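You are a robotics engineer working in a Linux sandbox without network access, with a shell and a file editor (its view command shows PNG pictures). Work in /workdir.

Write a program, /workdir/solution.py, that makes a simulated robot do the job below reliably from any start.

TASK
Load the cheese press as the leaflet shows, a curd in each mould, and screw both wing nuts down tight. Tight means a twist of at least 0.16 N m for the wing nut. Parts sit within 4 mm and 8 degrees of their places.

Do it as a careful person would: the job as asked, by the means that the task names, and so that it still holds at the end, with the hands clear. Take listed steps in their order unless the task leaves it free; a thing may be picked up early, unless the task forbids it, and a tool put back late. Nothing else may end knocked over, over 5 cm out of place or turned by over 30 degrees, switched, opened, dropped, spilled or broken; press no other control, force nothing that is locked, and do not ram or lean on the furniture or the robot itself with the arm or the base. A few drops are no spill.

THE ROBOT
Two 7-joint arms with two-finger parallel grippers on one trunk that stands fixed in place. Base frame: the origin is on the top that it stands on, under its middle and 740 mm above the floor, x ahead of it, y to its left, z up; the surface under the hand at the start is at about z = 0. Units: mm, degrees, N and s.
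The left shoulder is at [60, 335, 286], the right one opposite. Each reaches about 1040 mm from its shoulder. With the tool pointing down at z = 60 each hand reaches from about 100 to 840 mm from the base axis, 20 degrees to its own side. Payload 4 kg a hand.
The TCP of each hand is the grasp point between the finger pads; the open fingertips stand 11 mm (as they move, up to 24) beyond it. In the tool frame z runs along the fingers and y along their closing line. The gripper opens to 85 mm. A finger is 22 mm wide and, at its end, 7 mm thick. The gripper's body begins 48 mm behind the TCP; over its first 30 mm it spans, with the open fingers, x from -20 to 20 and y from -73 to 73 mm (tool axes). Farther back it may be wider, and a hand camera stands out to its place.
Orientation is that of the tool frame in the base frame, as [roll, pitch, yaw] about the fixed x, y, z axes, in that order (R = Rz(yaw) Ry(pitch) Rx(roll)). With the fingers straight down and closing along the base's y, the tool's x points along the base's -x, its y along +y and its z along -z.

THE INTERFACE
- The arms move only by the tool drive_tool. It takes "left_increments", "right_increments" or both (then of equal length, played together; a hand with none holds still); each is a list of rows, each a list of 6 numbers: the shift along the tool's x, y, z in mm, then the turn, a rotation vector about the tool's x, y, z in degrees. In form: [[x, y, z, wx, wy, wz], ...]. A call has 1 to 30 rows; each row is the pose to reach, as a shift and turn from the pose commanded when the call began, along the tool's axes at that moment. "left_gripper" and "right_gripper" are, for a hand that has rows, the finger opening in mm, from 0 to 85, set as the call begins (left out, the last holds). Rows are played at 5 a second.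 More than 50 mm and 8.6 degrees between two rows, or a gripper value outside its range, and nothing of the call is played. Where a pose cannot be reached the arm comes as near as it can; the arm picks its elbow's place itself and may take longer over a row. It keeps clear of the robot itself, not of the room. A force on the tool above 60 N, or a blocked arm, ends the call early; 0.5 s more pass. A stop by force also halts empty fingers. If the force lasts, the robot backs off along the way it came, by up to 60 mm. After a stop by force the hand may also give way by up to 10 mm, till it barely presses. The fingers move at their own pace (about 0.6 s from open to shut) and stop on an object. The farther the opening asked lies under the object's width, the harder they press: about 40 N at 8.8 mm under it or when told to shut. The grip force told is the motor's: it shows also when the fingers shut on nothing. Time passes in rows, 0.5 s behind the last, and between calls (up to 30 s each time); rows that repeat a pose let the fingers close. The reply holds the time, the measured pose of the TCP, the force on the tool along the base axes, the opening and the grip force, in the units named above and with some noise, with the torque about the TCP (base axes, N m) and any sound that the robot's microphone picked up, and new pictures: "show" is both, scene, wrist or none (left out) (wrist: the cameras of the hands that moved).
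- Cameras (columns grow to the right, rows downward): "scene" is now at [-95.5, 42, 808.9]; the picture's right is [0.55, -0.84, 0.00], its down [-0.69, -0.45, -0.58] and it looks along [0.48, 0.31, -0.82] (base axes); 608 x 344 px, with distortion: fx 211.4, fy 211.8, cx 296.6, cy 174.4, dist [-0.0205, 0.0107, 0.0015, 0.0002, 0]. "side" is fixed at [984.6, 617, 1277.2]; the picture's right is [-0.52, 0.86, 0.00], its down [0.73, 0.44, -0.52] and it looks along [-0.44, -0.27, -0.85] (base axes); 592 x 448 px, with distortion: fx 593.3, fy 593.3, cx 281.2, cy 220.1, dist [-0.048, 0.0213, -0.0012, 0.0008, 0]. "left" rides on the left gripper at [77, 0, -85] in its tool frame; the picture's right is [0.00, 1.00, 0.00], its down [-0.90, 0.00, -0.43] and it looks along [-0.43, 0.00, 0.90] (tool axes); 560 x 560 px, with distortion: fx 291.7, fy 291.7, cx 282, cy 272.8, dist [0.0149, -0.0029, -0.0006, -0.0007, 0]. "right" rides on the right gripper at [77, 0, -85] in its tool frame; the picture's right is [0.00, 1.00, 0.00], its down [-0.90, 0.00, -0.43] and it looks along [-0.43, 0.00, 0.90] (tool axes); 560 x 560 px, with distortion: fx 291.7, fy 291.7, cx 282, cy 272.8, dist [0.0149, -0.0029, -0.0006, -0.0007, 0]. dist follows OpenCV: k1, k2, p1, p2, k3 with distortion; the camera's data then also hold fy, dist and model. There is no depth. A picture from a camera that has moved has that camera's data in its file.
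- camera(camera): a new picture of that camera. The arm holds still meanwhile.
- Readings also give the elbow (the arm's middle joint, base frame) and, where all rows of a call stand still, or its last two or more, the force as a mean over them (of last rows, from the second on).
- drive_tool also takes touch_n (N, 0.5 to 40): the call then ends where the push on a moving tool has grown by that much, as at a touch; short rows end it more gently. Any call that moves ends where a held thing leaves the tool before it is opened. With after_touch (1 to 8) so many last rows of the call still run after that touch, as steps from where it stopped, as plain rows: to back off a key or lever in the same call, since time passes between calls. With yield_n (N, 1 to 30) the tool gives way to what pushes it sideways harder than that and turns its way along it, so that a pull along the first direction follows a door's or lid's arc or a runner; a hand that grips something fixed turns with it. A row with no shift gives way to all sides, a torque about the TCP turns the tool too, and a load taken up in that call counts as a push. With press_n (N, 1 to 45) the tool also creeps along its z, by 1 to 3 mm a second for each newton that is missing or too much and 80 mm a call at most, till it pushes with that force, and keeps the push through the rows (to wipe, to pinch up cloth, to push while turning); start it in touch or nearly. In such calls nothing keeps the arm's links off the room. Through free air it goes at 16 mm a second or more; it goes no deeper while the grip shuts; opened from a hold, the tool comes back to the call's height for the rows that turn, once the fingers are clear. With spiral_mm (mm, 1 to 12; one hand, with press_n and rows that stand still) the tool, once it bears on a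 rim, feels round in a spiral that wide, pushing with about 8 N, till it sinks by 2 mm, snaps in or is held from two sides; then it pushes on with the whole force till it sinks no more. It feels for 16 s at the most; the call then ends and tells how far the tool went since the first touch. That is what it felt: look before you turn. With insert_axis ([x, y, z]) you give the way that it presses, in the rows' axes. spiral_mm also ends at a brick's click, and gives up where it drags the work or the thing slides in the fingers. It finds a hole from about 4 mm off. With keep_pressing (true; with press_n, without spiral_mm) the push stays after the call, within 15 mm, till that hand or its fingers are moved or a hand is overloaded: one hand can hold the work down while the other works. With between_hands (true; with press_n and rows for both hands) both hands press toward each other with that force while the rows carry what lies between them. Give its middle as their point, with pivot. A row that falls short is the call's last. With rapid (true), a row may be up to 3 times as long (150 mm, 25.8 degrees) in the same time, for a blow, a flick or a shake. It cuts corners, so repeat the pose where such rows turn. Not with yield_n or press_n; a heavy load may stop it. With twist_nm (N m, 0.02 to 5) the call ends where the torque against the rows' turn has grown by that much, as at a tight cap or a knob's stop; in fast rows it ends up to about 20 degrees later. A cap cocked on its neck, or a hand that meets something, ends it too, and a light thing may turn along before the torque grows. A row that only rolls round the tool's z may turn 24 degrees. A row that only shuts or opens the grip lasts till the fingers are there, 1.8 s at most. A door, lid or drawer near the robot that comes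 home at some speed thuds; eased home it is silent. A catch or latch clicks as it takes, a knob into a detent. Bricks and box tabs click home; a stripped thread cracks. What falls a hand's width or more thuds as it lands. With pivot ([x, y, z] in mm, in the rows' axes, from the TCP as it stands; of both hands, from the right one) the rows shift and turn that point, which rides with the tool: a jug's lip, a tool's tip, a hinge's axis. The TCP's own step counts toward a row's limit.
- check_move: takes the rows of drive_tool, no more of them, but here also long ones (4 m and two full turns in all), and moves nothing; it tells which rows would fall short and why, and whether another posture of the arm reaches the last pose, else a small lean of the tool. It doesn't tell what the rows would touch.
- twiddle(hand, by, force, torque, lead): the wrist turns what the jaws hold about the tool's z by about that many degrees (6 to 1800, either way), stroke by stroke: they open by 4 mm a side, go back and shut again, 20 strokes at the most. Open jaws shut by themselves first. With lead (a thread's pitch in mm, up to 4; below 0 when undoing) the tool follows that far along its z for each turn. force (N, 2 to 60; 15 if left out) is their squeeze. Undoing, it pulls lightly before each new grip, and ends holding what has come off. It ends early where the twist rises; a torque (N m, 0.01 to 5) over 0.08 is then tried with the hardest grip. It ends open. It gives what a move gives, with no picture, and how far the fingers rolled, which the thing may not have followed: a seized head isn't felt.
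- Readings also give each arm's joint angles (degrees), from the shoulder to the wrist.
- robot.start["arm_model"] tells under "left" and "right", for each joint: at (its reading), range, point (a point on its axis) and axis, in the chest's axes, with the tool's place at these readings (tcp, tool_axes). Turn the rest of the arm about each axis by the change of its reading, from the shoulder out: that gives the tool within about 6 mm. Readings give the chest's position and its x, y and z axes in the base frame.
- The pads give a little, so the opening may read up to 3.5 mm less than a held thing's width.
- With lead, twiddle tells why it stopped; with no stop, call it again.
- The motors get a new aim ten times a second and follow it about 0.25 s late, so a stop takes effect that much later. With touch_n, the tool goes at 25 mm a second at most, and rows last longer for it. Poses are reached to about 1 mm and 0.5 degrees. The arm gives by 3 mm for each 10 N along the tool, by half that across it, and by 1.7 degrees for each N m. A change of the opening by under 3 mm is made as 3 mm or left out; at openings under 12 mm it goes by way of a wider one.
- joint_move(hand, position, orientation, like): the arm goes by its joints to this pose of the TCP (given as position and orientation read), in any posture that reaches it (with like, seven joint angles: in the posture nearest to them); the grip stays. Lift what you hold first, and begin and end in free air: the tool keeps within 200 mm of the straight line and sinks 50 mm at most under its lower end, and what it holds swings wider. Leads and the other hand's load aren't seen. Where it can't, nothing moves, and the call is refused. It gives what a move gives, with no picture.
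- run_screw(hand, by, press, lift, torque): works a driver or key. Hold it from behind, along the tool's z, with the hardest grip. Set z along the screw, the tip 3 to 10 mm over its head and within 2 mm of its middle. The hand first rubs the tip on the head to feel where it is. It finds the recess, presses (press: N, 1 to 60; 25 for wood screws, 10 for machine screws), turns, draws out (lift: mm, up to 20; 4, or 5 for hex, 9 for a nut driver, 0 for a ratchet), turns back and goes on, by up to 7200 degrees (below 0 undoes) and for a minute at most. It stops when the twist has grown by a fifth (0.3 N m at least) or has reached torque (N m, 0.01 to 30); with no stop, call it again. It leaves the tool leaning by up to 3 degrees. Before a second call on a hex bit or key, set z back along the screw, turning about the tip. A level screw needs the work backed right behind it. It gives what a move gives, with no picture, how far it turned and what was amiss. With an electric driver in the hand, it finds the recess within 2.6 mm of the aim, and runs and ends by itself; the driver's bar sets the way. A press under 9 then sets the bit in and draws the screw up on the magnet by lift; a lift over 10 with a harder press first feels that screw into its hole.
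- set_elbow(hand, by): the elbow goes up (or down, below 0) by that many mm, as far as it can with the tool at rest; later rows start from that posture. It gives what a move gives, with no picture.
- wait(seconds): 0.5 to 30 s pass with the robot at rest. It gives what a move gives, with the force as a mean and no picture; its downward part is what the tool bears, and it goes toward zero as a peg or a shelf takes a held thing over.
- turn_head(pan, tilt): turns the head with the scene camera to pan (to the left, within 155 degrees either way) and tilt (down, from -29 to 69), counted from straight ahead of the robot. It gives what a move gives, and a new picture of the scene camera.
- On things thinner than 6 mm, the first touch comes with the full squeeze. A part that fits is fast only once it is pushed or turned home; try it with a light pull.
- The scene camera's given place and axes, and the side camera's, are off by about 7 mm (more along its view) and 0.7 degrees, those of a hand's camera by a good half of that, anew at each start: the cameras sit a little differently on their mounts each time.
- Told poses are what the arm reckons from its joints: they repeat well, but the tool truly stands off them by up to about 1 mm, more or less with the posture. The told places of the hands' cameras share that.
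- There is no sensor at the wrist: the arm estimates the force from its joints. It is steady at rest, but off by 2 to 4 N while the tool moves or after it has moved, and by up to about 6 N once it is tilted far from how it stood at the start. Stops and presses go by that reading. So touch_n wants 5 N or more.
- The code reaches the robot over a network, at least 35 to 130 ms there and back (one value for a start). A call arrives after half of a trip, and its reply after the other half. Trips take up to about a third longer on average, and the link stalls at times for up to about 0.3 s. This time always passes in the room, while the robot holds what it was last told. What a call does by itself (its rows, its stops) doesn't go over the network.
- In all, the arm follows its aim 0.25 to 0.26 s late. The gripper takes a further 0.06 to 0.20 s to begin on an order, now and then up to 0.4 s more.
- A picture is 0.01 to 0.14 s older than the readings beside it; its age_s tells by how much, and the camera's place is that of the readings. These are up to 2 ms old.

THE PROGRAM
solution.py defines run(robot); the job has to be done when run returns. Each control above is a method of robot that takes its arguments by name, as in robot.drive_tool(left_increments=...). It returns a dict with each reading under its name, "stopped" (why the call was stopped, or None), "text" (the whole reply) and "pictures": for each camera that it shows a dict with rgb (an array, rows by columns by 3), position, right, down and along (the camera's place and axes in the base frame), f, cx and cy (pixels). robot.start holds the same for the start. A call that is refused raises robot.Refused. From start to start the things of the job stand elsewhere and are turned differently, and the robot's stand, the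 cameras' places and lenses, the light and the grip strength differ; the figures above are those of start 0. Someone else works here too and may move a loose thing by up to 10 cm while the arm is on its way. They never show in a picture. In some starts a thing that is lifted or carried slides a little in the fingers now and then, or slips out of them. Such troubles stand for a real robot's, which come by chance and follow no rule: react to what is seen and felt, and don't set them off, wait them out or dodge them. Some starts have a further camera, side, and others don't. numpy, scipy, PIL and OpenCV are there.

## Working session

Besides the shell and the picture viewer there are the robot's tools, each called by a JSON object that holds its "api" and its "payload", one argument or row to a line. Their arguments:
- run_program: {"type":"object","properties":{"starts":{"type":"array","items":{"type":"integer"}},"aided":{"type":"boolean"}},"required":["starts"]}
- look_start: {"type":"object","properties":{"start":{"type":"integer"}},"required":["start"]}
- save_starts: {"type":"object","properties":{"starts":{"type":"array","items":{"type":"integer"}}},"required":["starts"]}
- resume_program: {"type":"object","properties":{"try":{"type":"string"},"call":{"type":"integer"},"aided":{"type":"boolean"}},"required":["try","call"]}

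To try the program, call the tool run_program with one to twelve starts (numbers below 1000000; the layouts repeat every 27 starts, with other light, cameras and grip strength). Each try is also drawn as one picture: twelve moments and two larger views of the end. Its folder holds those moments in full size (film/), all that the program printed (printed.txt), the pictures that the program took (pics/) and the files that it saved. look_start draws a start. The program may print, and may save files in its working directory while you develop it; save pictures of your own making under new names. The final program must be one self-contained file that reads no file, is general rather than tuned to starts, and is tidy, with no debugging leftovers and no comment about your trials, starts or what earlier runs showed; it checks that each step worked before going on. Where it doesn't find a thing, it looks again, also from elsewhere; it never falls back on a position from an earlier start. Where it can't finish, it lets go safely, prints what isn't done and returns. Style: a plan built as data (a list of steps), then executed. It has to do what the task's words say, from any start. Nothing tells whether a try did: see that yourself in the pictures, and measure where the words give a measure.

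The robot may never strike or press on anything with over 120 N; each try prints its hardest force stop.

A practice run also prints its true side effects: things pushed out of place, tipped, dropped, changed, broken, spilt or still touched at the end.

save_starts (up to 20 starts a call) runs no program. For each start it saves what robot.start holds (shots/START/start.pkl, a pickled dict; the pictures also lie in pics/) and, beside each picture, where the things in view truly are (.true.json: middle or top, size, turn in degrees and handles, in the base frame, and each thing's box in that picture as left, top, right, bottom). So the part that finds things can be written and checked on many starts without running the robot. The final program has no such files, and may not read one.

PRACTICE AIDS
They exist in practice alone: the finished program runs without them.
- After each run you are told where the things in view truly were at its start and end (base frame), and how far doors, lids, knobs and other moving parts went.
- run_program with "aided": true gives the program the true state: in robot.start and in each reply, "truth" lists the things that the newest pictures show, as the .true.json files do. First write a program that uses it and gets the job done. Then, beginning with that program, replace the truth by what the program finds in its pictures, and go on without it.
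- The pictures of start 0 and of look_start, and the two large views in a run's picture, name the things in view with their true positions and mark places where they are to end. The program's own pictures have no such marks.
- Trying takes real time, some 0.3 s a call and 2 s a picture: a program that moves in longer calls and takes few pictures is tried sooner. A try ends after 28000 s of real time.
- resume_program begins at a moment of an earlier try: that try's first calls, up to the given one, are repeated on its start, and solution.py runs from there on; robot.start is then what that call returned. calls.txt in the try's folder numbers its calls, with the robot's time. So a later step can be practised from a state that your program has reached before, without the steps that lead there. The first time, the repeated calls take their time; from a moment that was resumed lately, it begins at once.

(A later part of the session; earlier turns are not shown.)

```bash
cd /workdir && cat src/d_vision.py src/e_scene.py
```

```text
# ---------------------------------------------------------------- seeing

# Colours are told against the table's: ranges of log brightness, of log(red / green) and of log(blue / green).
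COLOURS = {
    "table": [(-0.3, 0.15), (-0.012, 0.012), (-0.012, 0.012)],
    "white": [(0.38, 9.0), (-0.06, 0.03), (-0.13, 0.03)],
    "cream": [(0.0, 9.0), (-0.04, 0.05), (-0.22, -0.07)],
    "blue": [(-1.2, 0.5), (-1.0, -0.25), (0.22, 1.0)],
    "brass": [(-1.3, 0.7), (0.03, 0.45), (-2.0, -0.42)],
    "red": [(-0.8, 0.0), (0.22, 0.4), (-0.27, -0.1)],
    "wood": [(-0.05, 0.35), (0.08, 0.18), (-0.3, -0.17)],
    "slate": [(-0.8, -0.4), (-0.1, -0.045), (0.06, 0.13)],
}
COLOUR_FADE = (0.18, 0.04, 0.05)

# What grows from the background into a thing: weights for brightness, red, blue and fine texture.
TONES = {"white": (1.7, 0, 0, 0), "steel": (3.0, 0, 0, 0), "coil": (2.0, 0, 0, 0.9), "blue": (0, -1.3, 1.3, 0),
         "brass": (0, 0, -1.8, 0), "red": (0, 3.6, 0, 0), "wood": (0, 2.0, -3.3, 0), "slate": (-2.4, 0, 0, 0),
         "bare": (1.0, -1.5, 2.0, 0)}


def blur(image, sigma):
    return cv2.GaussianBlur(image, (0, 0), sigma)


class Eye:
    """What is learnt about one camera: how it sits on its mount, and the colour it gives the table."""

    def __init__(self, shift, twist, blind=False):
        self.mount, self.slack = np.eye(4), np.repeat([float(shift), twist], 3)
        self.tints, self.exposures, self.blind = np.zeros((80, 80)), [], blind

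    def note(self, logs):
        self.exposures.append(np.median(logs[:len(logs) // 2, :, 0]))
        logs = logs[self.lit(logs) & (logs[..., 0] < max(5.3, self.exposure() + 0.15))]
        self.tints += np.histogram2d(logs[:, 1], logs[:, 2], 80, [(-0.16, 0.16)] * 2)[0]

    def exposure(self):
        return np.median(self.exposures)

    def lit(self, logs):
        return logs[..., 0] > min(4.4, self.exposure() - 0.4)

    def tint(self):
        return (np.array(np.unravel_index(blur(self.tints, 1).argmax(), self.tints.shape)) + 0.5) * 0.004 - 0.16


class View:
    """A picture without distortion, and the camera that took it."""

    def __init__(self, picture, eye, tool=None):
        self.lens = np.array([[picture["f"], 0, picture["cx"]], [0, picture.get("fy", picture["f"]), picture["cy"]], [0, 0, 1]])
        self.rgb = cv2.undistort(np.ascontiguousarray(picture["rgb"]), self.lens, np.array(picture.get("dist", np.zeros(5)), float))
        u, _, v = np.linalg.svd(np.array([picture["right"], picture["down"], picture["along"]], float).T)
        self.told, self.eye, self.tool, self.on_hand = pose_of(picture["position"], u @ v), eye, tool, tool is not None
        self.up, self.shadowed, self.load, self.zoom = UP, 0.1, [], float(np.clip(380 / self.told[2, 3], 1, 2.5))
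        eye.note(blur(self.logs(), 2)[::3, ::3])

    def logs(self):
        logs = np.log(blur(self.rgb.astype(np.float32), 0.6) + 4)
        return np.stack([logs.mean(-1), logs[..., 0] - logs[..., 1], logs[..., 2] - logs[..., 1]], -1)

    @property
    def pose(self):
        return self.told @ self.eye.mount

    @cached_property
    def tones(self):
        """Log brightness, redness and blueness against the table's, and fine texture."""
        tint, colours = self.eye.tint(), self.logs()
        logs = blur(colours, 2)[::3, ::3].reshape(-1, 3)
        table = logs[(np.abs(logs[:, 1:] - tint) < 0.008).all(1) & self.eye.lit(logs), 0]
        colours -= np.array([np.percentile(table, 55) if len(table) > 600 else self.eye.exposure(), *tint], np.float32)
        return np.dstack([colours, np.clip(3 * blur(self.ridges(colours), 1.5 * self.zoom), 0, 1)])

    def ridges(self, colours):
        """How much each pixel lies on a thin, bright, grey line."""
        brightness = blur(colours[..., 0], 0.4 * self.zoom)
        probe = cv2.getStructuringElement(cv2.MORPH_ELLIPSE, (2 * int(3 * self.zoom) + 1,) * 2)
        lines = brightness - cv2.morphologyEx(brightness, cv2.MORPH_OPEN, probe)
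        return np.clip(lines / 0.15 - 0.15, 0, 1) * np.clip(2 - np.abs(colours[..., 2]) / 0.1, 0, 1)

    @cached_property
    def clear(self):
        """Where the picture shows the room and not the gripper or its own border."""
        covered = np.zeros(self.rgb.shape[:2], np.uint8)
        if self.on_hand:
            dark = ((self.tones[..., 0] < -0.8) & (np.abs(self.tones[..., 1:3]) < 0.16).all(-1)).astype(np.uint8)
            dark[:int(0.55 * len(dark))] = 0
            labels = cv2.connectedComponents(cv2.morphologyEx(dark, cv2.MORPH_OPEN, np.ones((3, 3))))[1]
            covered = np.isin(labels, np.setdiff1d(labels[-12], 0)).astype(np.uint8)
            covered = cv2.morphologyEx(covered, cv2.MORPH_CLOSE, np.ones((17, 17)))
        covered[(self.rgb.max(-1) == 0) | self.eye.blind] = 1
        covered[[0, -1]] = covered[:, [0, -1]] = 1
        return cv2.dilate(covered, np.ones((7, 7))) == 0

    def paint(self, name):
        """How much each pixel looks like this paint, from 0 to 1."""
        if name not in COLOURS:
            return self.ridges(self.tones) if name == "ridge" else self.tones[..., 3]
        outside = [np.maximum(low - tone, tone - high) / fade
                   for tone, (low, high), fade in zip(cv2.split(self.tones), COLOURS[name], COLOUR_FADE)]
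        return np.clip(1 - np.max(outside, axis=0), 0, 1)

    def from_tool(self):
        """The same view with all places told in the axes of the tool that carries the camera."""
        view = copy(self)
        view.tones, view.clear, view.told = self.tones, self.clear, inverse(self.tool) @ self.told
        view.up, view.shadowed, view.load = self.tool[2, :3], 0.6, []
        return view

    def project(self, points):
        """The pixels of the points, and the points in the camera's axes."""
        local = carry(inverse(self.pose), points)
        return local[..., :2] / np.maximum(local[..., 2:], 1) * np.diag(self.lens)[:2] + self.lens[:2, 2], local

    def shows(self, points):
        pixels, local = self.project(points)
        return (sample(self.clear.view(np.uint8), pixels) > 0) & (local[..., 2] > 30)

    def worth(self, hiders):
        """How much each pixel tells about what lies on the table, from 0 to 255."""
        columns, rows = np.meshgrid(*[np.arange(n, dtype=np.float32) for n in self.clear.shape[::-1]])
        x, y = (columns - self.lens[0, 2]) / self.lens[0, 0], (rows - self.lens[1, 2]) / self.lens[1, 1]
        up = self.pose[2, :3]
        steepness = -(x * up[0] + y * up[1] + up[2]) / np.sqrt(x * x + y * y + 1)
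        worth = (255 * np.clip(2 * steepness - 0.8, 0, 1) * self.clear).astype(np.uint8)
        for thing in hiders:
            for solid in thing.kind.solids:
                shares = np.linspace(0, 1, 12)[:, None, None]
                low, high = np.split(carry(thing.pose, solid.corners), 2)
                pixels, local = self.project(np.concatenate([*(low + shares * (high - low)),
                                                             *(low + shares * (np.roll(low, 1, axis=0) - low)),
                                                             *(high + shares * (np.roll(high, 1, axis=0) - high))]))
                if (local[:, 2] > 20).sum() > 2:
                    cv2.fillConvexPoly(worth, cv2.convexHull(pixels[local[:, 2] > 20].astype(np.int32)), 0)
        return worth


def sample(image, pixels):
    shape = pixels.shape[:-1]
    grid = np.clip(pixels, -9, 9999).astype(np.float32).reshape(-1, shape[-1] if shape else 1, 2)
    return cv2.remap(image, grid, None, cv2.INTER_LINEAR).reshape(shape + image.shape[2:])


class Chart:
    """Several views, laid over each other as seen from straight above."""

    def __init__(self, views, low, high, hiders=(), cell=2.0):
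        self.views, self.low, self.cell, self.layers = views, np.array(low, float), cell, {}
        self.size = tuple(int(n) for n in (np.array(high) - self.low) / cell)
        self.worths, self.painted = [view.worth(hiders) for view in views], {}

    def layer(self, paint, height):
        """How much the views agree on the paint at this height."""
        if (paint, height) not in self.layers:
            total = np.zeros(self.size[::-1] + (2,), np.float32)
            plane = np.array([[self.cell, 0, self.low[0]], [0, self.cell, self.low[1]], [0, 0, height], [0, 0, 1]])
            if paint not in self.painted:
                self.painted = {paint: [np.dstack([(view.paint(paint) * worth + 0.5).astype(np.uint8), worth])
                                        for view, worth in zip(self.views, self.worths)]}
            for view, image in zip(self.views, self.painted[paint]):
                total += cv2.warpPerspective(image, view.lens @ inverse(view.pose)[:3] @ plane, self.size,
                                             flags=cv2.INTER_LINEAR | cv2.WARP_INVERSE_MAP)
            self.layers[paint, height] = total[..., 0] / (total[..., 1] + 75)
        return self.layers[paint, height]

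    def cells(self):
        return self.low + self.cell * np.stack(np.meshgrid(*map(np.arange, self.size)), -1)

    def at(self, layer, points):
        return sample(layer, (np.asarray(points)[..., :2] - self.low) / self.cell)

    def vacant(self, things):
        """The cells that none of these things stands on."""
        taken = np.zeros(self.size[::-1], np.uint8)
        for thing in things:
            cv2.fillConvexPoly(taken, cv2.convexHull(((thing.corners[:, :2] - self.low) / self.cell).astype(np.int32)), 1)
        return taken == 0

    def table(self):
        """The cells within the table's outline."""
        seen = cv2.morphologyEx((self.layer("table", 0) > 0.5).astype(np.uint8), cv2.MORPH_OPEN, np.ones((5, 5)))
        if not seen.any():
            return np.ones_like(seen, bool)
        _, labels, stats, _ = cv2.connectedComponentsWithStats(seen)
        outline = cv2.convexHull(cv2.findNonZero((labels == 1 + stats[1:, cv2.CC_STAT_AREA].argmax()).astype(np.uint8)))
        return cv2.fillConvexPoly(np.zeros_like(seen), outline, 1) > 0

    def inside_table(self):
        """How far each cell lies inside the table's outline."""
        table = self.table().astype(np.uint8)
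        return self.cell * (cv2.distanceTransform(table, cv2.DIST_L2, 5) - cv2.distanceTransform(1 - table, cv2.DIST_L2, 5))

    def stencil(self, kind, pose, paint):
        """Positive where the thing shows its paint from above, negative around and in its holes."""
        fine = self.cell / 4
        half = 4 * int((kind.radius + 14) / self.cell)
        body = np.zeros((2 * half + 4, 2 * half + 4), np.uint8)

        def fill(solid, value):
            corners = carry(pose, solid.corners)[:, :2] / fine + half + 1.5
            cv2.fillConvexPoly(body, cv2.convexHull(np.round(corners * 8).astype(np.int32)), value, shift=3)

        for solid in kind.solids:
            fill(solid, 1)
        around = cv2.distanceTransform(1 - body, cv2.DIST_L2, 3) * fine
        if pose[2, 2] > 0.9:
            for hole in (hole for solid in kind.solids for hole in solid.holes):
                fill(hole, 0)
        gap = cv2.distanceTransform(1 - body, cv2.DIST_L2, 3) * fine
        blank = (gap > 1.5) & (np.maximum(around, gap) < (5 if paint == "ridge" else 12))
        stencil = (body / body.sum() - blank / blank.sum()).astype(np.float32)
        return 16 * cv2.resize(stencil, None, fx=0.25, fy=0.25, interpolation=cv2.INTER_AREA)

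    def guesses(self, kind, rest, support, count, where=None):
        """The likeliest places for a thing that lies in this way."""
        rotation, height, paint = rest
        layer = self.layer(paint, height + support)
        level_axis = abs(rotation[2, 2]) < 0.9
        span = 360 if level_axis else kind.period
        yaws = np.arange(0, span, min(15, (80 if paint == "ridge" else 160) * self.cell / kind.radius)) if span else [0.0]
        best, best_yaw = np.full(layer.shape, -1, np.float32), np.zeros(layer.shape, np.float32)
        for yaw in yaws:
            score = cv2.filter2D(layer, -1, self.stencil(kind, kind.resting(rotation, 0, 0, yaw), paint),
                                 borderType=cv2.BORDER_CONSTANT)
            best_yaw[score > best] = yaw
            best = np.maximum(best, score)
        found = []
        if where is not None:
            best[~where] = -1
        for _ in range(count):
            _, score, _, (column, row) = cv2.minMaxLoc(best)
            if score > 0.1:
                x, y = self.low + self.cell * np.array([column, row])
                found.append(Thing(kind, kind.resting(rotation, x, y, best_yaw[row, column], support), look=score))
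            cv2.circle(best, (column, row), int(min(kind.radius, 40) / self.cell), -1, -1)
        return found


def trace(thing, view, others, reach):
    """Looks for the thing's edges near where they should be. For each visible sample it returns the point,
    how its pixel moves across the edge per mm, the offset found in pixels, the edge's strength and its trust."""
    origin, rotation = view.pose[:3, 3], thing.pose[:3, :3]
    points, first, second = np.moveaxis(thing.kind.edges @ rotation.T, 1, 0)
    points = points + thing.pose[:3, 3]
    sight = unit(origin - points)
    facing = [(normal * sight).sum(1) for normal in (first, second)]
    outline = (facing[0] > 0) != (facing[1] > 0)
    shading = (first - second) @ view.up
    crease = (np.minimum(*facing) > 0) & (np.abs(shading) > 0.5) & (np.abs((first * second).sum(1)) < 0.5)
    keep = np.flatnonzero((outline | crease) & view.shows(points))
    for other in [thing, *view.load, *others]:
        if len(keep):
            keep = keep[~other.hides(origin, points[keep])]
    if len(keep) < 6:
        return None
    points, first, second, outline, shading = (a[keep] for a in (points, first, second, outline, shading))
    inward = np.where(outline[:, None], -first - second, np.where(shading[:, None] > 0, -second, -first))
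    across = unit(np.cross(np.cross(first, second), sight[keep]))
    across *= np.sign((across * inward).sum(1))[:, None]
    pixels, local = view.project(points)
    normal = across @ view.pose[:3, :2]
    rate = across * (view.lens[0, 0] / local[:, 2] / np.linalg.norm(normal, axis=1))[:, None]
    offsets = np.arange(-reach - 1.5, reach + 1.6, 0.5)
    profiles = sample(view.tones, pixels[:, None] + unit(normal)[:, None] * offsets[:, None])
    profiles[..., 0] = np.exp(profiles[..., 0])
    tone = np.where(outline[:, None], thing.kind.edge_tones[keep], TONES["steel"])
    profiles = (profiles * tone[:, None]).sum(-1)
    slopes, offsets = profiles[:, 4:] - profiles[:, :-4], offsets[2:-2]
    before, middle, after = slopes[:, :-2], slopes[:, 1:-1], slopes[:, 2:]
    peaks = np.where((middle >= before) & (middle > after), np.clip(middle, 0, 0.6), 0)
    best = np.arange(len(keep)), (peaks * np.exp(-0.5 * (offsets[1:-1] / reach) ** 2)).argmax(1)
    bend = np.maximum(2 * middle[best] - before[best] - after[best], 1e-6)
    offset = offsets[1:-1][best[1]] + np.clip(0.25 * (after[best] - before[best]) / bend, -0.25, 0.25)
< truncated lines 276-293 >
...es])}
    both = np.kron(np.eye(2), axes)
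    stiffness = np.kron(np.eye(len(blocks)), both @ np.diag(np.array(slack, float) ** -2) @ both.T)
    moved = np.zeros(6 * len(blocks))
    for eye in eyes:
        stiffness[blocks[eye], blocks[eye]] = np.diag(eye.slack ** -2)
        moved[blocks[eye]] = np.r_[eye.mount[:3, 3], Rotation.from_matrix(eye.mount[:3, :3]).as_rotvec(degrees=True)]
    for reach in reaches:
        matrix, vector = stiffness.copy(), -stiffness @ moved
        pivots = {thing: leader.middle for thing, leader in leaders.items()}
        for thing, leader in leaders.items():
            hiders, agreed, thing.sight = [t for t in [*things, *others] if t is not thing], 0.0, 0.0
            for view in views:
                traced = trace(thing, view, hiders, reach)
                if traced is None:
                    continue
                points, rate, offset, strength, trust = traced
                rows = np.zeros((len(points), len(moved)))
                rows[:, blocks[leader]] = np.c_[rate, np.radians(np.cross(points - pivots[thing], rate))]
                if view.eye in blocks:
                    lever = np.radians(np.cross(points - view.pose[:3, 3], rate))
                    rows[:, blocks[view.eye]] = -np.c_[rate @ view.pose[:3, :3], lever @ view.pose[:3, :3]]
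                weight = strength * trust / (1 + (offset / (0.3 * reach)) ** 2) * min(1, 40 / trust.sum()) * 2
                matrix += rows.T @ (rows * weight[:, None])
                vector += rows.T @ (offset * weight)
                agreed += (strength * trust * np.clip(2.5 - 1.25 * np.abs(offset), 0, 1)).sum()
                thing.sight += trust.sum()
            thing.score = agreed / (thing.sight + 8)
        step = np.linalg.solve(matrix, vector)
        moved += step
        for thing, leader in leaders.items():
            thing.pose = nudged(thing.pose, pivots[thing], step[blocks[leader]])
        for eye in eyes:
            eye.mount = eye.mount @ pose_of(step[blocks[eye]][:3], turn(step[blocks[eye]][3:]))


# ---------------------------------------------------------------- what stands where

SMALL_PARTS = (FOLLOWER, CURD, MOULD, NUT, WASHER, SPRING)
BOARDS = (SLATE, PEG_BOARD)
LEAST_MERIT = 0.17
TABLE_BOUNDS = (-200, -1000), (1300, 1000)


def clash(thing, others):
    """How deep the thing would reach into the others."""
    depth, points = -1.0, np.r_[thing.corners, [thing.middle]]
    for other in others:
        apart = np.linalg.norm(other.middle - thing.middle)
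        if other.kind is thing.kind and apart < 0.8 * thing.kind.radius:
            return np.inf
        if apart < other.kind.radius + thing.kind.radius:
            depth = max(depth, -other.distance(points, 1).min(), -thing.distance(other.middle[None], 1)[0])
    return depth


def merit(thing):
    return thing.score * thing.look


def rock(thing, views, others):
    """Tries whether the thing fits the views better when it leans on something."""
    views = [view for view in views if view.shows(thing.corners).any()]
    top = np.r_[thing.middle[:2], thing.corners[:, 2].max()]
    tries = [replace(thing, pose=nudged(thing.pose, top, np.r_[0, 0, 2, 18 * level(way)])) for way in range(0, 360, 60)]
    for other in tries:
        fit([other], views, others, LOOSE, (5, 3, 2, 2))
        other.score -= 0.02
    return max([thing, *tries], key=merit)


def drain_holes(mould, views):
    """How clearly the views show a ring of dark spots just over the mould's floor."""
    normals = level(np.arange(0, 360, 4)) @ mould.pose[:3, :3].T
    points = mould.pose[:3, 3] + 29 * normals + np.arange(6, 13)[:, None, None] * mould.axis
    dips = [np.zeros(100)]
    for view in views:
        brightness = sample(view.tones, view.project(points)[0])[..., 0]
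        beside = np.minimum(np.roll(brightness, 2, 1), np.roll(brightness, -2, 1))
        facing = (unit(view.pose[:3, 3] - points) * normals).sum(-1) > 0.5
        dips.append((beside - brightness)[facing & view.shows(points)])
    return min(0.2, 30 * np.clip(np.concatenate(dips) - 0.02, 0, 0.2).mean())


def right_way_round(thing, views, others):
    """The thing, turned end for end where it is a mould that fits the views better so, or where its ends are alike."""
    other = thing.reversed()
    if thing.kind is MOULD:
        fit([other], views, others, on_level(1, FIXED), (2, 2))
        return max(thing, other, key=lambda mould: mould.score + drain_holes(mould, views))
    return other if thing.kind.reversible and thing.tilt > 100 else thing


def spot(kind, chart, others, where, rests=None, supports=(0.0,), slack=LOOSE, reaches=(5, 3, 2, 2)):
    """Things of this kind in the chart's views, the likeliest first."""
    guesses = [guess for rest in rests or kind.rests for support in supports
               for guess in chart.guesses(kind, rest, support, kind.count + 1, where)]
    guesses = [guess for guess in sorted(guesses, key=lambda guess: -guess.look) if clash(guess, others) < 9][:10]
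    for guess in guesses:
        fit([guess], [view for view in chart.views if view.shows(guess.corners).any()], others, slack, reaches)
    found = []
    for guess in sorted(guesses, key=merit, reverse=True):
        if len(found) < kind.count and merit(guess) > LEAST_MERIT / 2 and clash(guess, found) < 4.5:
            if kind in SMALL_PARTS and (guess.score < 0.7 or 5 < guess.tilt % 90 < 85):
                guess = rock(guess, chart.views, others)
            if merit(guess) > LEAST_MERIT and clash(guess, [*others, *found]) < 4.5:
                found.append(right_way_round(guess, chart.views, others))
    return found


def spot_leaflet(views, others):
    """The leaflet on its stand: a slanted sheet that all views show as white, with nothing white round it."""
    chart = Chart(views, *TABLE_BOUNDS, others, cell=8)
    across, along = np.meshgrid([-228, *np.linspace(-198, 198, 9), 228], [-18, *np.linspace(12, 285, 6), 315])
    points = carry(SHEET, np.stack([across, along, 0 * along], -1))
    signs = np.where((np.abs(across) < 210) & (np.abs(along - 148) < 148), 1, -1)
    layers = [blur(chart.layer("white", row[0, 2]), 1) for row in points]
    places = np.c_[chart.cells().reshape(-1, 2), np.zeros(layers[3].size)][np.argsort(-blur(layers[3], 12).ravel())[:3000]]
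    guesses = []
    for rotation in turn(np.arange(0, 360, 5)[:, None] * UP):
        looks = sum(chart.at(layer, places[:, None] + row @ rotation.T) @ sign for layer, row, sign in zip(layers, points, signs))
        guesses.append(Thing(LEAFLET, pose_of(places[looks.argmax()], rotation), look=looks.max() / (signs > 0).sum()))
    guesses = sorted(guesses, key=lambda guess: -guess.look)[:8]
    for guess in guesses:
        fit([guess], views, others, on_level(), (20, 12, 8, 5, 3, 3))
    return max(guesses, key=merit)


class Scene:
    """All that is known to stand on the table."""

    def __init__(self, shoulders):
        self.robot = [Thing(MAST, np.eye(4))] + [Thing(COLUMN, pose_of(shoulder * [1, 1, 0])) for shoulder in shoulders]
        self.things, self.placed, self.missed = [], {}, []
        self.grid, self.margin = Chart([], *TABLE_BOUNDS, cell=4), None

    def of(self, *kinds):
        return [thing for thing in self.things if thing.kind in kinds]

    def loose(self, *kinds):
        return [thing for thing in self.of(*kinds) if thing not in self.placed.values()]

    def besides(self, *things):
        return [thing for thing in self.robot + self.things if thing not in things]

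    def missing(self):
        return [kind for kind in (BASE, LEAFLET, TRAY, BAR, *SMALL_PARTS) if len(self.of(kind)) < kind.count]

    def on_table(self, points):
        """How far inside the table's edge the points lie."""
        return self.grid.at(self.margin, points)

    def take_stock(self, views, eyes):
        """Finds everything in a round of views, and learns on the way how the cameras sit."""
        self.things = []
        near = [view for view in views if view.on_hand]
        chart = Chart(near, *TABLE_BOUNDS, self.robot, self.grid.cell)
        table, self.margin = chart.table(), chart.inside_table()
        for kind in (BASE, BAR, FOLLOWER, *BOARDS):
            guesses = chart.guesses(kind, kind.rests[0], 0, kind.count, table & chart.vacant(self.things))
            self.things += [guess for guess in guesses if guess.look > 0.35]
        fit(self.things, views, self.robot, on_level(), (14, 10, 6, 4, 3, 2), eyes)
        self.things = [thing for thing in self.things if thing.score > 0.35]
        leaflet, cells = spot_leaflet(views, self.robot), chart.cells()[table]
        self.things = self.of(BASE, *BOARDS) + ([leaflet] if leaflet.look > 0.1 else [])
        chart = Chart(near, cells.min(0), cells.max(0), self.robot + self.of(LEAFLET))
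        table = chart.table()
        for kind in (BAR, *SMALL_PARTS[:-1], TRAY, SPRING):
            where = table & chart.vacant([thing for thing in self.things if thing.kind not in BOARDS])
            self.things += spot(kind, chart, self.besides(), where, kind.rests[:2 if kind in SMALL_PARTS else 1],
                                (0, 8) if kind in SMALL_PARTS else (0,))
        flat = [thing for thing in self.things if self.lay_flat(thing) and thing.kind not in (SPRING, NUT, LEAFLET)]
        fit(flat, views, self.besides(*flat), on_level(), (3, 2, 2), eyes)
        for thing in self.of(*SMALL_PARTS):
            self.refine(thing, near)

    def heights(self, thing):
        """The heights of the level surfaces that the thing could rest on."""
        heights = [0.0]
        for other in self.besides(thing, *self.robot):
            for solid in other.kind.solids if other.tilt < 5 else ():
                top = carry(other.pose, solid.corners)[:, 2].max()
                if other.distance(np.array([[*thing.middle[:2], top - 1]]))[0] < 0:
                    heights.append(top)
                heights += [carry(other.pose, hole.corners)[:, 2].min() for hole in solid.holes
                            if hole.bore_distance(carry(inverse(other.pose), thing.middle)) < 0]
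        return np.array(heights)

    def flattened(self, thing):
        """The thing as it would rest flat on what is under it."""
        axis = unit(thing.axis * ([1, 1, 0] if 45 < thing.tilt < 135 else UP))
        flat = Thing(thing.kind, nudged(thing.pose, thing.middle, np.r_[0, 0, 0, swing(thing.axis, axis)]))
        gaps = self.heights(thing) - flat.corners[:, 2].min()
        return Thing(thing.kind, shifted(flat.pose, gaps[np.abs(gaps).argmin()] * UP))

    def lay_flat(self, thing):
        """Sets the thing exactly on what it rests on, unless it seems to lean on something."""
        flat = self.flattened(thing)
        if flat.axis @ thing.axis < 0.9 or (thing.kind is FOLLOWER and 45 < thing.tilt < 135):
            return False
        outline = carry(flat.pose, flat.kind.edges[:, 0]) * [1, 1, 0] + 4 * UP
        alone = all(other.distance(outline, 5.0).min() > 3 for other in self.besides(thing))
        rise = flat.corners[:, 2] - thing.corners[:, 2]
        if alone or (np.ptp(rise) < 5.5 and abs(rise.mean()) < 3):
            thing.pose = flat.pose
        return thing.pose is flat.pose

    def refine(self, thing, views, reaches=(3, 2, 2)):
        """Fits a loose thing to the views, flat or leaning. Returns whether they show it."""
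        others, lead = self.besides(thing), 0.2 if self.lay_flat(thing) else 0.04
        flat, leaning = self.flattened(thing), replace(thing)
        roll = 10 if thing.kind is NUT and thing.tilt > 45 else FIXED
        fit([flat], views, others, (30, 30, FIXED, roll, FIXED, 30), reaches, axes=turn(bearing(flat.axis) * UP))
        fit([leaning], views, others, (30, 30, 1, 4, 4, 30), reaches)
        lowest = leaning.corners[:, 2].min()
        if lowest < 5:
            leaning.pose = shifted(leaning.pose, -lowest * UP)
            fit([leaning], views, others, (30, 30, FIXED, 0.3, 0.3, 30), reaches)
        best = right_way_round(flat if flat.score + lead > leaning.score else leaning, views, others)
        thing.pose, thing.score = best.pose, best.score
        return thing.score > (0.3 if thing.kind is SPRING else 0.42)

    def fit_press(self, views, support):
        """Fits the press with all that is on it to the views, and then the support alone, which has some play.
        Returns False if the views should show the press and don't."""
        groups = []
        for slack, reaches in ((0.3, (5, 3, 2, 2)), (10, (16, 10, 5, 3, 2))):
            groups.append([replace(thing) for thing in self.placed.values()])
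            fit(groups[-1], views, self.besides(*self.placed.values()), on_level(slack, slack), reaches, as_one=True)
        still, pushed = ([thing.score for thing in group] for group in groups)
        if max(*still, *pushed) < 0.4:
            return max(thing.sight for thing in groups[0]) < 25
        self.relocate(self.placed["base"], groups[int(sum(pushed) > 1.15 * sum(still))][0].pose)
        if support.kind is not BASE:
            seen = replace(support)
            fit([seen], views, self.besides(support), on_level(0.15, 0.1), (3, 2, 2))
            if seen.score > 0.45:
                support.pose = seen.pose
        return True

    def relocate(self, thing, pose):
        """Notes a new pose of a thing. What is fitted to the press goes along with its base."""
        if thing.kind is BASE:
            if pose[:3, 0] @ thing.pose[:3, 0] < 0:
                pose = pose @ pose_of(rotation=turn(180 * UP))
            for part in self.placed.values():
                if part is not thing:
                    part.pose = pose @ inverse(thing.pose) @ part.pose
        thing.pose = pose

    def search(self, kind, views, around, radius, instead=None):
        """Looks for a thing of this kind that isn't among the known ones, in any way that it may have come to rest.
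        A find counts for less where such a thing has been missed before."""
        chart = Chart(views, around[:2] - radius, around[:2] + radius, self.robot + self.of(LEAFLET))
        where = self.on_table(chart.cells()) > 0
        others = self.besides(instead, *(self.placed.values() if kind is BASE else ()))
        if kind is BASE:
            return max(spot(kind, chart, others, where, None, (0,), on_level(), (14, 8, 5, 3, 2)), key=merit, default=None)
        found = spot(kind, chart, others, where, None, (0, 8), LOOSE, (8, 5, 3, 2))
        on_press = where & ~chart.vacant(self.of(BASE))
        if on_press.any():
            tops = {round(thing.corners[:, 2].max() / 6) * 6 for thing in self.placed.values() if thing.kind is not BASE}
            found += spot(kind, chart, others, on_press, None, (37, *tops), LOOSE, (8, 5, 3, 2))
        for thing in found:
            thing.look *= 0.6 ** sum(gone.kind is kind and np.linalg.norm(gone.middle - thing.middle) < 8 for gone in self.missed)
        return max(found, key=merit, default=None)
```

```bash
cd /workdir && sed -n 1,330p src/f_plan.py
```

```text
# ---------------------------------------------------------------- the job as data

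@dataclass(frozen=True, eq=False)
class Step:
    """What is done with a part, and where that leaves it on the thing that an earlier step has set."""
    action: str
    name: str
    kind: Kind
    onto: str
    x: float            # along the thing it goes onto
    z: float            # the part's underside over that thing's
    entry: float = 0.0  # how far over its place it first meets what guides it
    fall: float = 1.0   # how far over its place it is let go; below 0 it is pressed in lightly
    give: float = 2.5   # how much higher than that the hand may come to rest
    push: float = 6.0   # the force with which it is pushed on after it was held up
    jogs: tuple = ()    # how far the open fingers go to and fro, try by try, to shake it down if it hangs
    sure: float = 0.6   # the share of its edges that shows at a glance that it is in place

    def __str__(self):
        return f"{self.action} the {self.name}"

    @property
    def snug(self):
        """Whether the part can perch on a low rim without that being felt."""
        return self.fall < 0

    @property
    def over(self):
        """The height over the point of letting go from which the part is lowered."""
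        return self.entry - self.fall + 25


PLAN = [
    Step("fit", "tray", TRAY, "base", 0, 35, entry=9, fall=-1.5, give=6.5, sure=0.65),
    Step("fit", "first mould", MOULD, "tray", -MOULD_X, 4, entry=5, fall=-1.5, give=3.7),
    Step("fit", "second mould", MOULD, "tray", MOULD_X, 4, entry=5, fall=-1.5, give=3.7),
    Step("fit", "first curd", CURD, "first mould", 0, 4, entry=66, fall=34.5, sure=0.4),
    Step("fit", "second curd", CURD, "second mould", 0, 4, entry=66, fall=34.5, sure=0.4),
    Step("fit", "first follower", FOLLOWER, "first mould", 0, 58, entry=12),
    Step("fit", "second follower", FOLLOWER, "second mould", 0, 58, entry=12),
    Step("fit", "bar", BAR, "base", 0, 141, entry=76, fall=18.5, give=12, push=12, jogs=(7.5, 9, 9, 11, 11)),
    Step("fit", "first spring", SPRING, "base", -ROD_X, 161, entry=56, give=16),
    Step("fit", "second spring", SPRING, "base", ROD_X, 161, entry=56, give=16),
    Step("fit", "first washer", WASHER, "base", -ROD_X, 201, entry=16, give=7, sure=0.7),
    Step("fit", "second washer", WASHER, "base", ROD_X, 201, entry=16, give=7, sure=0.7),
    Step("fit", "first wing nut", NUT, "base", -ROD_X, ROD_TOP - 1, entry=1, sure=0.45),
    Step("tighten", "first wing nut", NUT, "base", -ROD_X, 209, sure=0.45),
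    Step("fit", "second wing nut", NUT, "base", ROD_X, ROD_TOP - 1, entry=1, sure=0.45),
    Step("tighten", "second wing nut", NUT, "base", ROD_X, 209, sure=0.45),
]


@dataclass(frozen=True)
class Hold:
    """The pads close to `shut` on a part this wide, between two heights along its axis."""
    width: float
    shut: float
    low: float
    high: float
    lean: float = 65.0          # how far the hand may lean against the part's axis as it fits it
    sides: tuple = (0.0,)       # how far beside the part's axis the pads meet


UPRIGHT_HOLDS = {
    TRAY: Hold(2.7, 0, 7, 20, 25, (43.6, -43.6)),
    MOULD: Hold(58, 51, 45, 70, 35),
    CURD: Hold(48, 41.7, 35, 54, 25),
    FOLLOWER: Hold(24, 14, 21, 44, 35),
    BAR: Hold(36, 26, 3, 20, 45),
    SPRING: Hold(18, 8, 20, 40),
    WASHER: Hold(28, 18, 1.2, 8, 45),
    NUT: Hold(19, 9, 1.5, 12.5, 4),
}
LYING_HOLDS = {
    MOULD: Hold(58, 51, 30, 46, 0),
    CURD: Hold(48, 41.7, 21, 37, 0),
    FOLLOWER: Hold(24, 14, 24, 38, 0),
    SPRING: Hold(18, 8, 16, 32),
    WASHER: Hold(28, 18, 0, 8, 0),
    NUT: Hold(48, 38, 11, 27, 0),
}
SELF_RIGHTING = {MOULD: 15, CURD: 15, FOLLOWER: 30, WASHER: 30}
PITCH, START_TURN, STROKE, WING_PLAY = 1.5, 270.0, 208.0, 28.0
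LEAST_TWIST, TIGHT = 0.16, 0.45
STRADDLE, CLEAR_OF_WINGS = 25.0, 62.0


# ---------------------------------------------------------------- planning

FIRST_LOOK, HOVER, LIFT, SAG = 120.0, 55.0, 25.0, 10.0
PADS = 18
CAMERA = np.array([[77, 0, -85], [-0.43, 0, 0.9]])
LEANS = (0, 12, -12, 24, -24, -35, 35, 45, -45, 55, 62)


def hand_balls(opening):
    """Balls (x, y, z, radius) that cover the hand, in the tool's axes; the first PADS are the fingertips."""
    y, tip = opening / 2, fingertip(opening)
    pads = [(x, y + 3.5, tip - z, 3.5) for x in (-7.5, 0, 7.5) for z in (3.5, 11, 19)]
    finger = [(x, *ball) for x in (-5, 5) for ball in
              [(y + 8, tip - 29, 8), (y + 18, tip - 45, 12), (y / 2 + 36, tip / 2 - 58, 16), (53, -66, 18)]]
    finger += [(x, y / 2 + 12, tip / 2 - 60, 8) for x in (-12, 12)]
    body = [(0, y, -70, 22) for y in (-18, 18)] + [(0, 0, -100, 38), (0, 0, -130, 38)]
    body += [(0, 0, z, 47) for z in (-165, -205, -250, -300)]
    body += [(48, 0, -100, 16), (72, 0, -92, 20), (87, 0, -92, 20), (-38, 0, -90, 20), (-38, 0, -106, 20)]
    body += [(x, y, -146, 20) for x in (45, 70) for y in (-28, 0, 28)]
    mirror = np.array([1, -1, 1, 1])
    return np.r_[pads, pads * mirror, finger, finger * mirror, body]


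def hand_over_table(pose, opening):
    """How far the hand could still go down."""
    balls = hand_balls(opening)
    return (carry(pose, balls[:, :3])[:, 2] - balls[:, 3] - np.where(np.arange(len(balls)) < PADS, 0.5, 3.5)).min()


def pad_place(lean, low, high, width):
    """Where the TCP is, ahead and up from a part's axis, when leaning pads cover it best from low to high."""
    x, z = np.meshgrid(np.linspace(-11, 11, 12), fingertip(width) - np.linspace(0, 30, 31))
    c, s = np.cos(np.radians(lean)), np.sin(np.radians(lean))
    ahead, up = x * c + z * s, x * s - z * c
    height = low - up.min()
    return -ahead[height + up <= high].mean(), height


def lying_grip(part, point, heading, lean, width):
    """Where the TCP is when the pads cover this point of a lying part."""
    forward, height = pad_place(lean, max(point[2] - 9, part.corners[:, 2].min() + 1.5), point[2] + 8, width)
    return np.r_[(point + forward * level(heading))[:2], height]


@dataclass
class Grasp:
    arm: Arm
    part: Thing
    pose: np.ndarray
    held: np.ndarray        # the part's pose in the tool's axes
    hold: Hold
    opening: float
    cost: float = 0.0

    @property
    def lean(self):
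        """The tool's lean when the part stands upright."""
        return float(np.degrees(np.arctan2(self.held[0, 2], -self.held[2, 2])))

    @property
    def load(self):
        """The part, with its place told in the tool's axes."""
        return Thing(self.part.kind, self.held)

    @property
    def release(self):
        return max(15, self.hold.width + 9)

    @property
    def depth(self):
        """From how high the fingers go down beside the part."""
        return self.part.corners[:, 2].max() - self.pose[2, 3] + fingertip(self.opening) + 10

    def following(self, before):
        """The grasp for the part as it is seen now, planned when it was thought to lie at `before`."""
        old, new = replace(self.part, pose=before), self.part
        pointer = 2 if new.tilt > 50 else 0
        yaw = wrap(bearing(new.pose[:3, pointer]) - bearing(before[:3, pointer])) if pointer or new.kind.period else 0
        if np.linalg.norm(new.middle - old.middle) > 6 or abs(yaw) > 12 or old.axis @ new.axis < 0.97:
            raise Trouble("it lies otherwise than was thought")
        return replace(self, pose=nudged(self.pose, old.middle, np.r_[new.middle - old.middle, 0, 0, yaw]))


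@dataclass
class Carry:
    """A grasp, and the tool pose at which the part is then let go: at its place if final, else on the table."""
    grasp: Grasp
    goal: np.ndarray
    cost: float
    final: bool
    dragged: bool = False


def cheapest(options):
    return min(filter(None, options), key=lambda option: option.cost, default=None)


@contextmanager
def supposing(thing, pose):
    before, thing.pose = thing.pose, pose
    try:
        yield
    finally:
        thing.pose = before


class Planner:
    """Finds grasps, places and ways that the arms can reach without touching anything."""

    def __init__(self, scene, arms):
        self.scene, self.arms, self.shunned = scene, arms, []

    def shun(self, arm, pose):
        self.shunned.append((arm, pose))

    def balls(self, arm, poses, opening):
        hand = hand_balls(opening)
        wrist, elbow = arm.wrist(poses), arm.posture(poses)[1]
        forearm = wrist[:, None] + np.linspace(0.2, 1, 5)[:, None] * (elbow - wrist)[:, None]
        upper_arm = elbow[:, None] + np.array([[0.22], [0.44]]) * (arm.shoulder - elbow)[:, None]
        centres = np.einsum("nij,mj->nmi", poses[:, :3, :3], hand[:, :3]) + poses[:, None, :3, 3]
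        return np.concatenate([centres, forearm, upper_arm], 1), np.r_[hand[:, 3], 48, 48, 51, 56, 64, 62, 60]

    def room(self, arm, poses, opening, ignore=(), load=None, ignore_pads=(), margin=0.0):
        """For each pose, how far the hand and its load stay from everything beyond the least that they need."""
        poses = np.asarray(poses)
        centres, radii = self.balls(arm, poses.reshape(-1, 4, 4), opening)
        needs = radii + np.where(np.arange(len(radii)) < PADS, 0.3, 3.0)
        if load is not None:
            points, flat = carry(load.pose, load.kind.feelers), poses.reshape(-1, 4, 4)
            centres = np.concatenate([centres, np.einsum("nij,mj->nmi", flat[:, :3, :3], points) + flat[:, None, :3, 3]], 1)
            needs = np.r_[needs, np.zeros(len(points))]
        room = (centres[..., 2] - needs).min(1) - margin
        low, high = centres.min(1) - 90, centres.max(1) + 90
        for thing in self.scene.besides(*ignore):
            corners = thing.corners
            near = np.flatnonzero(((low < corners.max(0)) & (high > corners.min(0))).all(1))
            first, extra = (PADS, -4) if thing in ignore_pads else (0, 5 if thing in self.scene.robot else margin)
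            if len(near):
                gaps = thing.distance(centres[near, first:], 90.0) - needs[first:] - extra
                room[near] = np.minimum(room[near], gaps.min(1))
        for other in self.arms:
            if other is not arm:
                parked = other.parking[None]
                theirs, their_radii = self.balls(other, parked, 85)
                upper_arm = other.shoulder + np.linspace(0, 1, 8)[:, None] * (other.posture(parked)[1][0] - other.shoulder)
                theirs = np.r_[theirs[0, their_radii > 15], upper_arm]
                their_radii = np.r_[their_radii[their_radii > 15], np.full(8, 55)]
                big = np.flatnonzero(needs > 15)
                gaps = np.linalg.norm(centres[:, big, None] - theirs, axis=-1) - needs[big, None] - their_radii - 15
                room = np.minimum(room, gaps.min((1, 2)))
        return np.minimum(room, 40).reshape(poses.shape[:-2])

    def rate(self, arm, poses, opening, lifts, **options):
        """What it costs to come straight down onto each pose; infinite where that can't be done."""
        columns = shifted(poses[:, None], np.array(lifts, float)[:, None] * UP)
        ease = arm.ease(columns).min(1)
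        across = np.maximum(0, arm.posture(poses)[0][:, 0] - 72) / 12
        cost = np.where(ease > 0, np.maximum(0, 25 - ease) / 12 + across, np.inf)
        able = np.flatnonzero(ease > 0)
        if len(able):
            room = self.room(arm, columns[able], opening, **options)
            cost[able] += np.where(room.min(1) > 0, np.maximum(0, 7 - room[:, 1:].min(1)) / 5, np.inf)
        for other, pose in self.shunned:
            if other is arm:
                alike = (np.einsum("nij,ij->n", poses[:, :3, :3], pose[:3, :3]) > 2.8)
                cost += 2.5 * (alike & (np.linalg.norm(poses[:, :2, 3] - pose[:2, 3], axis=1) < 25))
        return cost

    def grasp_at(self, arm, part, heading, lean, spot):
        """The grasp with this heading and lean; the closing fingers set the part square to them."""
        ahead, closing = level(heading), level(heading - 90)
        square = swing(part.axis, unit(part.axis - closing * (part.axis @ closing)))
        pose = nudged(part.pose, part.middle, np.r_[0, 0, 0, square])
        slant = np.degrees(np.arctan2(pose[:3, 2] @ ahead, pose[2, 2]))
        if part.tilt < 50:
            hold = UPRIGHT_HOLDS[part.kind]
            forward, height = pad_place(lean + slant, hold.low, hold.high, hold.width)
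            position = carry(pose, [*spot, height]) + forward * np.cross(pose[:3, 2], closing)
        else:
            hold = LYING_HOLDS[part.kind]
            position = lying_grip(part, carry(pose, [0, 0, (hold.low + hold.high) / 2]), heading, lean, hold.width)
        tool = tool_pose(position, heading, lean)
        return Grasp(arm, part, tool, inverse(tool) @ pose, hold, min(85, hold.width + (20 if part.kind is TRAY else 15)),
                     (np.linalg.norm(square) / 8) ** 2)

    def headings(self, part):
        if part.kind.period and part.tilt < 50:
            return bearing(part.pose[:3, 0]) + np.array([0, 180])
        around = bearing(part.axis) + np.arange(0, 360, 15)
        return around[np.abs(level(around - 90) @ part.axis) < 0.15]

    def grasps(self, arm, part, leans=LEANS, along=0.0):
        """All grasps of this part that the arm can take, so far along it from its middle."""
        holds = UPRIGHT_HOLDS if part.tilt < 50 else LYING_HOLDS
        if part.kind not in holds or np.linalg.norm(part.middle - arm.shoulder) > 1050:
            return []
        ways = [part, part.reversed()] if part.kind.reversible and part.tilt >= 50 else [part]
        grasps = []
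        for way in ways:
            for heading in self.headings(way):
                slant = np.degrees(np.arctan2(way.axis @ level(heading), way.axis[2])) if way.tilt < 50 else 0
                grasps += [replace(self.grasp_at(arm, way, heading, lean - slant, (along, side)), part=part)
                           for lean in leans for side in holds[part.kind].sides]
        return self.affordable(grasps, part)

    def end_grasps(self, arm, part):
        """The grasps of a lying part by its two ends that the arm can take."""
        length, grasps = np.ptp(part.kind.corners[:, 2]), []
        solid = UPRIGHT_HOLDS[NUT].high if part.kind is NUT else length     # a finger goes in between a nut's wings
        hold, held = Hold(length, solid - 6.3, 0, length, 0), shifted(part.pose, (length - solid) / 2 * part.axis)
        for heading in bearing(part.axis) + np.array([90, -90]) if part.kind in LYING_HOLDS and abs(part.tilt - 90) < 12 else ():
            for lean, ahead in product(LEANS[:9], (0, -4, 4)):
                tool = tool_pose(lying_grip(part, part.middle + ahead * level(heading), heading, lean, length), heading, lean)
                grasps.append(Grasp(arm, part, tool, inverse(tool) @ held, hold, min(85, length + 15), 1.5 + abs(ahead) / 4))
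        return self.affordable(grasps, part)

    def affordable(self, grasps, part):
        """Adds to each grasp what its pose costs, and narrows the opening where room is scarce."""
        if not grasps:
            return []
        arm, hold, opening = grasps[0].arm, grasps[0].hold, grasps[0].opening
        poses = np.array([grasp.pose for grasp in grasps])
        cost = self.rate(arm, poses, opening, (0, 6, 15, 32, HOVER), ignore_pads=[part])
        tight = np.flatnonzero(np.isinf(cost))
        if len(tight):
            cost[tight] = 1 + self.rate(arm, poses[tight], hold.width + 7, (0, 6, 15, 32, HOVER), ignore_pads=[part])
        able = np.flatnonzero(np.isfinite(cost))
        if len(able):
            cost[able[self.room(arm, poses[able], hold.width, ignore_pads=[part]) < 0]] = np.inf
        return [replace(grasp, opening=hold.width + 7 if i in tight else opening,
                        cost=grasp.cost + cost[i] + (heading_and_lean(grasp.pose)[1] / 40) ** 2 + 2 * arm.blind)
                for i, grasp in enumerate(grasps) if np.isfinite(cost[i])]

    def seat(self, step):
        """The pose that the step's part is to take."""
        under = self.scene.placed[step.onto].pose
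        return pose_of(carry(under, [step.x, 0, step.z]), turn(bearing(under[:3, 0]) * UP))

    def seatings(self, step, grasp, part):
        """The tool poses that set the held part at its place, with their costs, the best first."""
        if abs(grasp.lean) > grasp.hold.lean:
            return []
```

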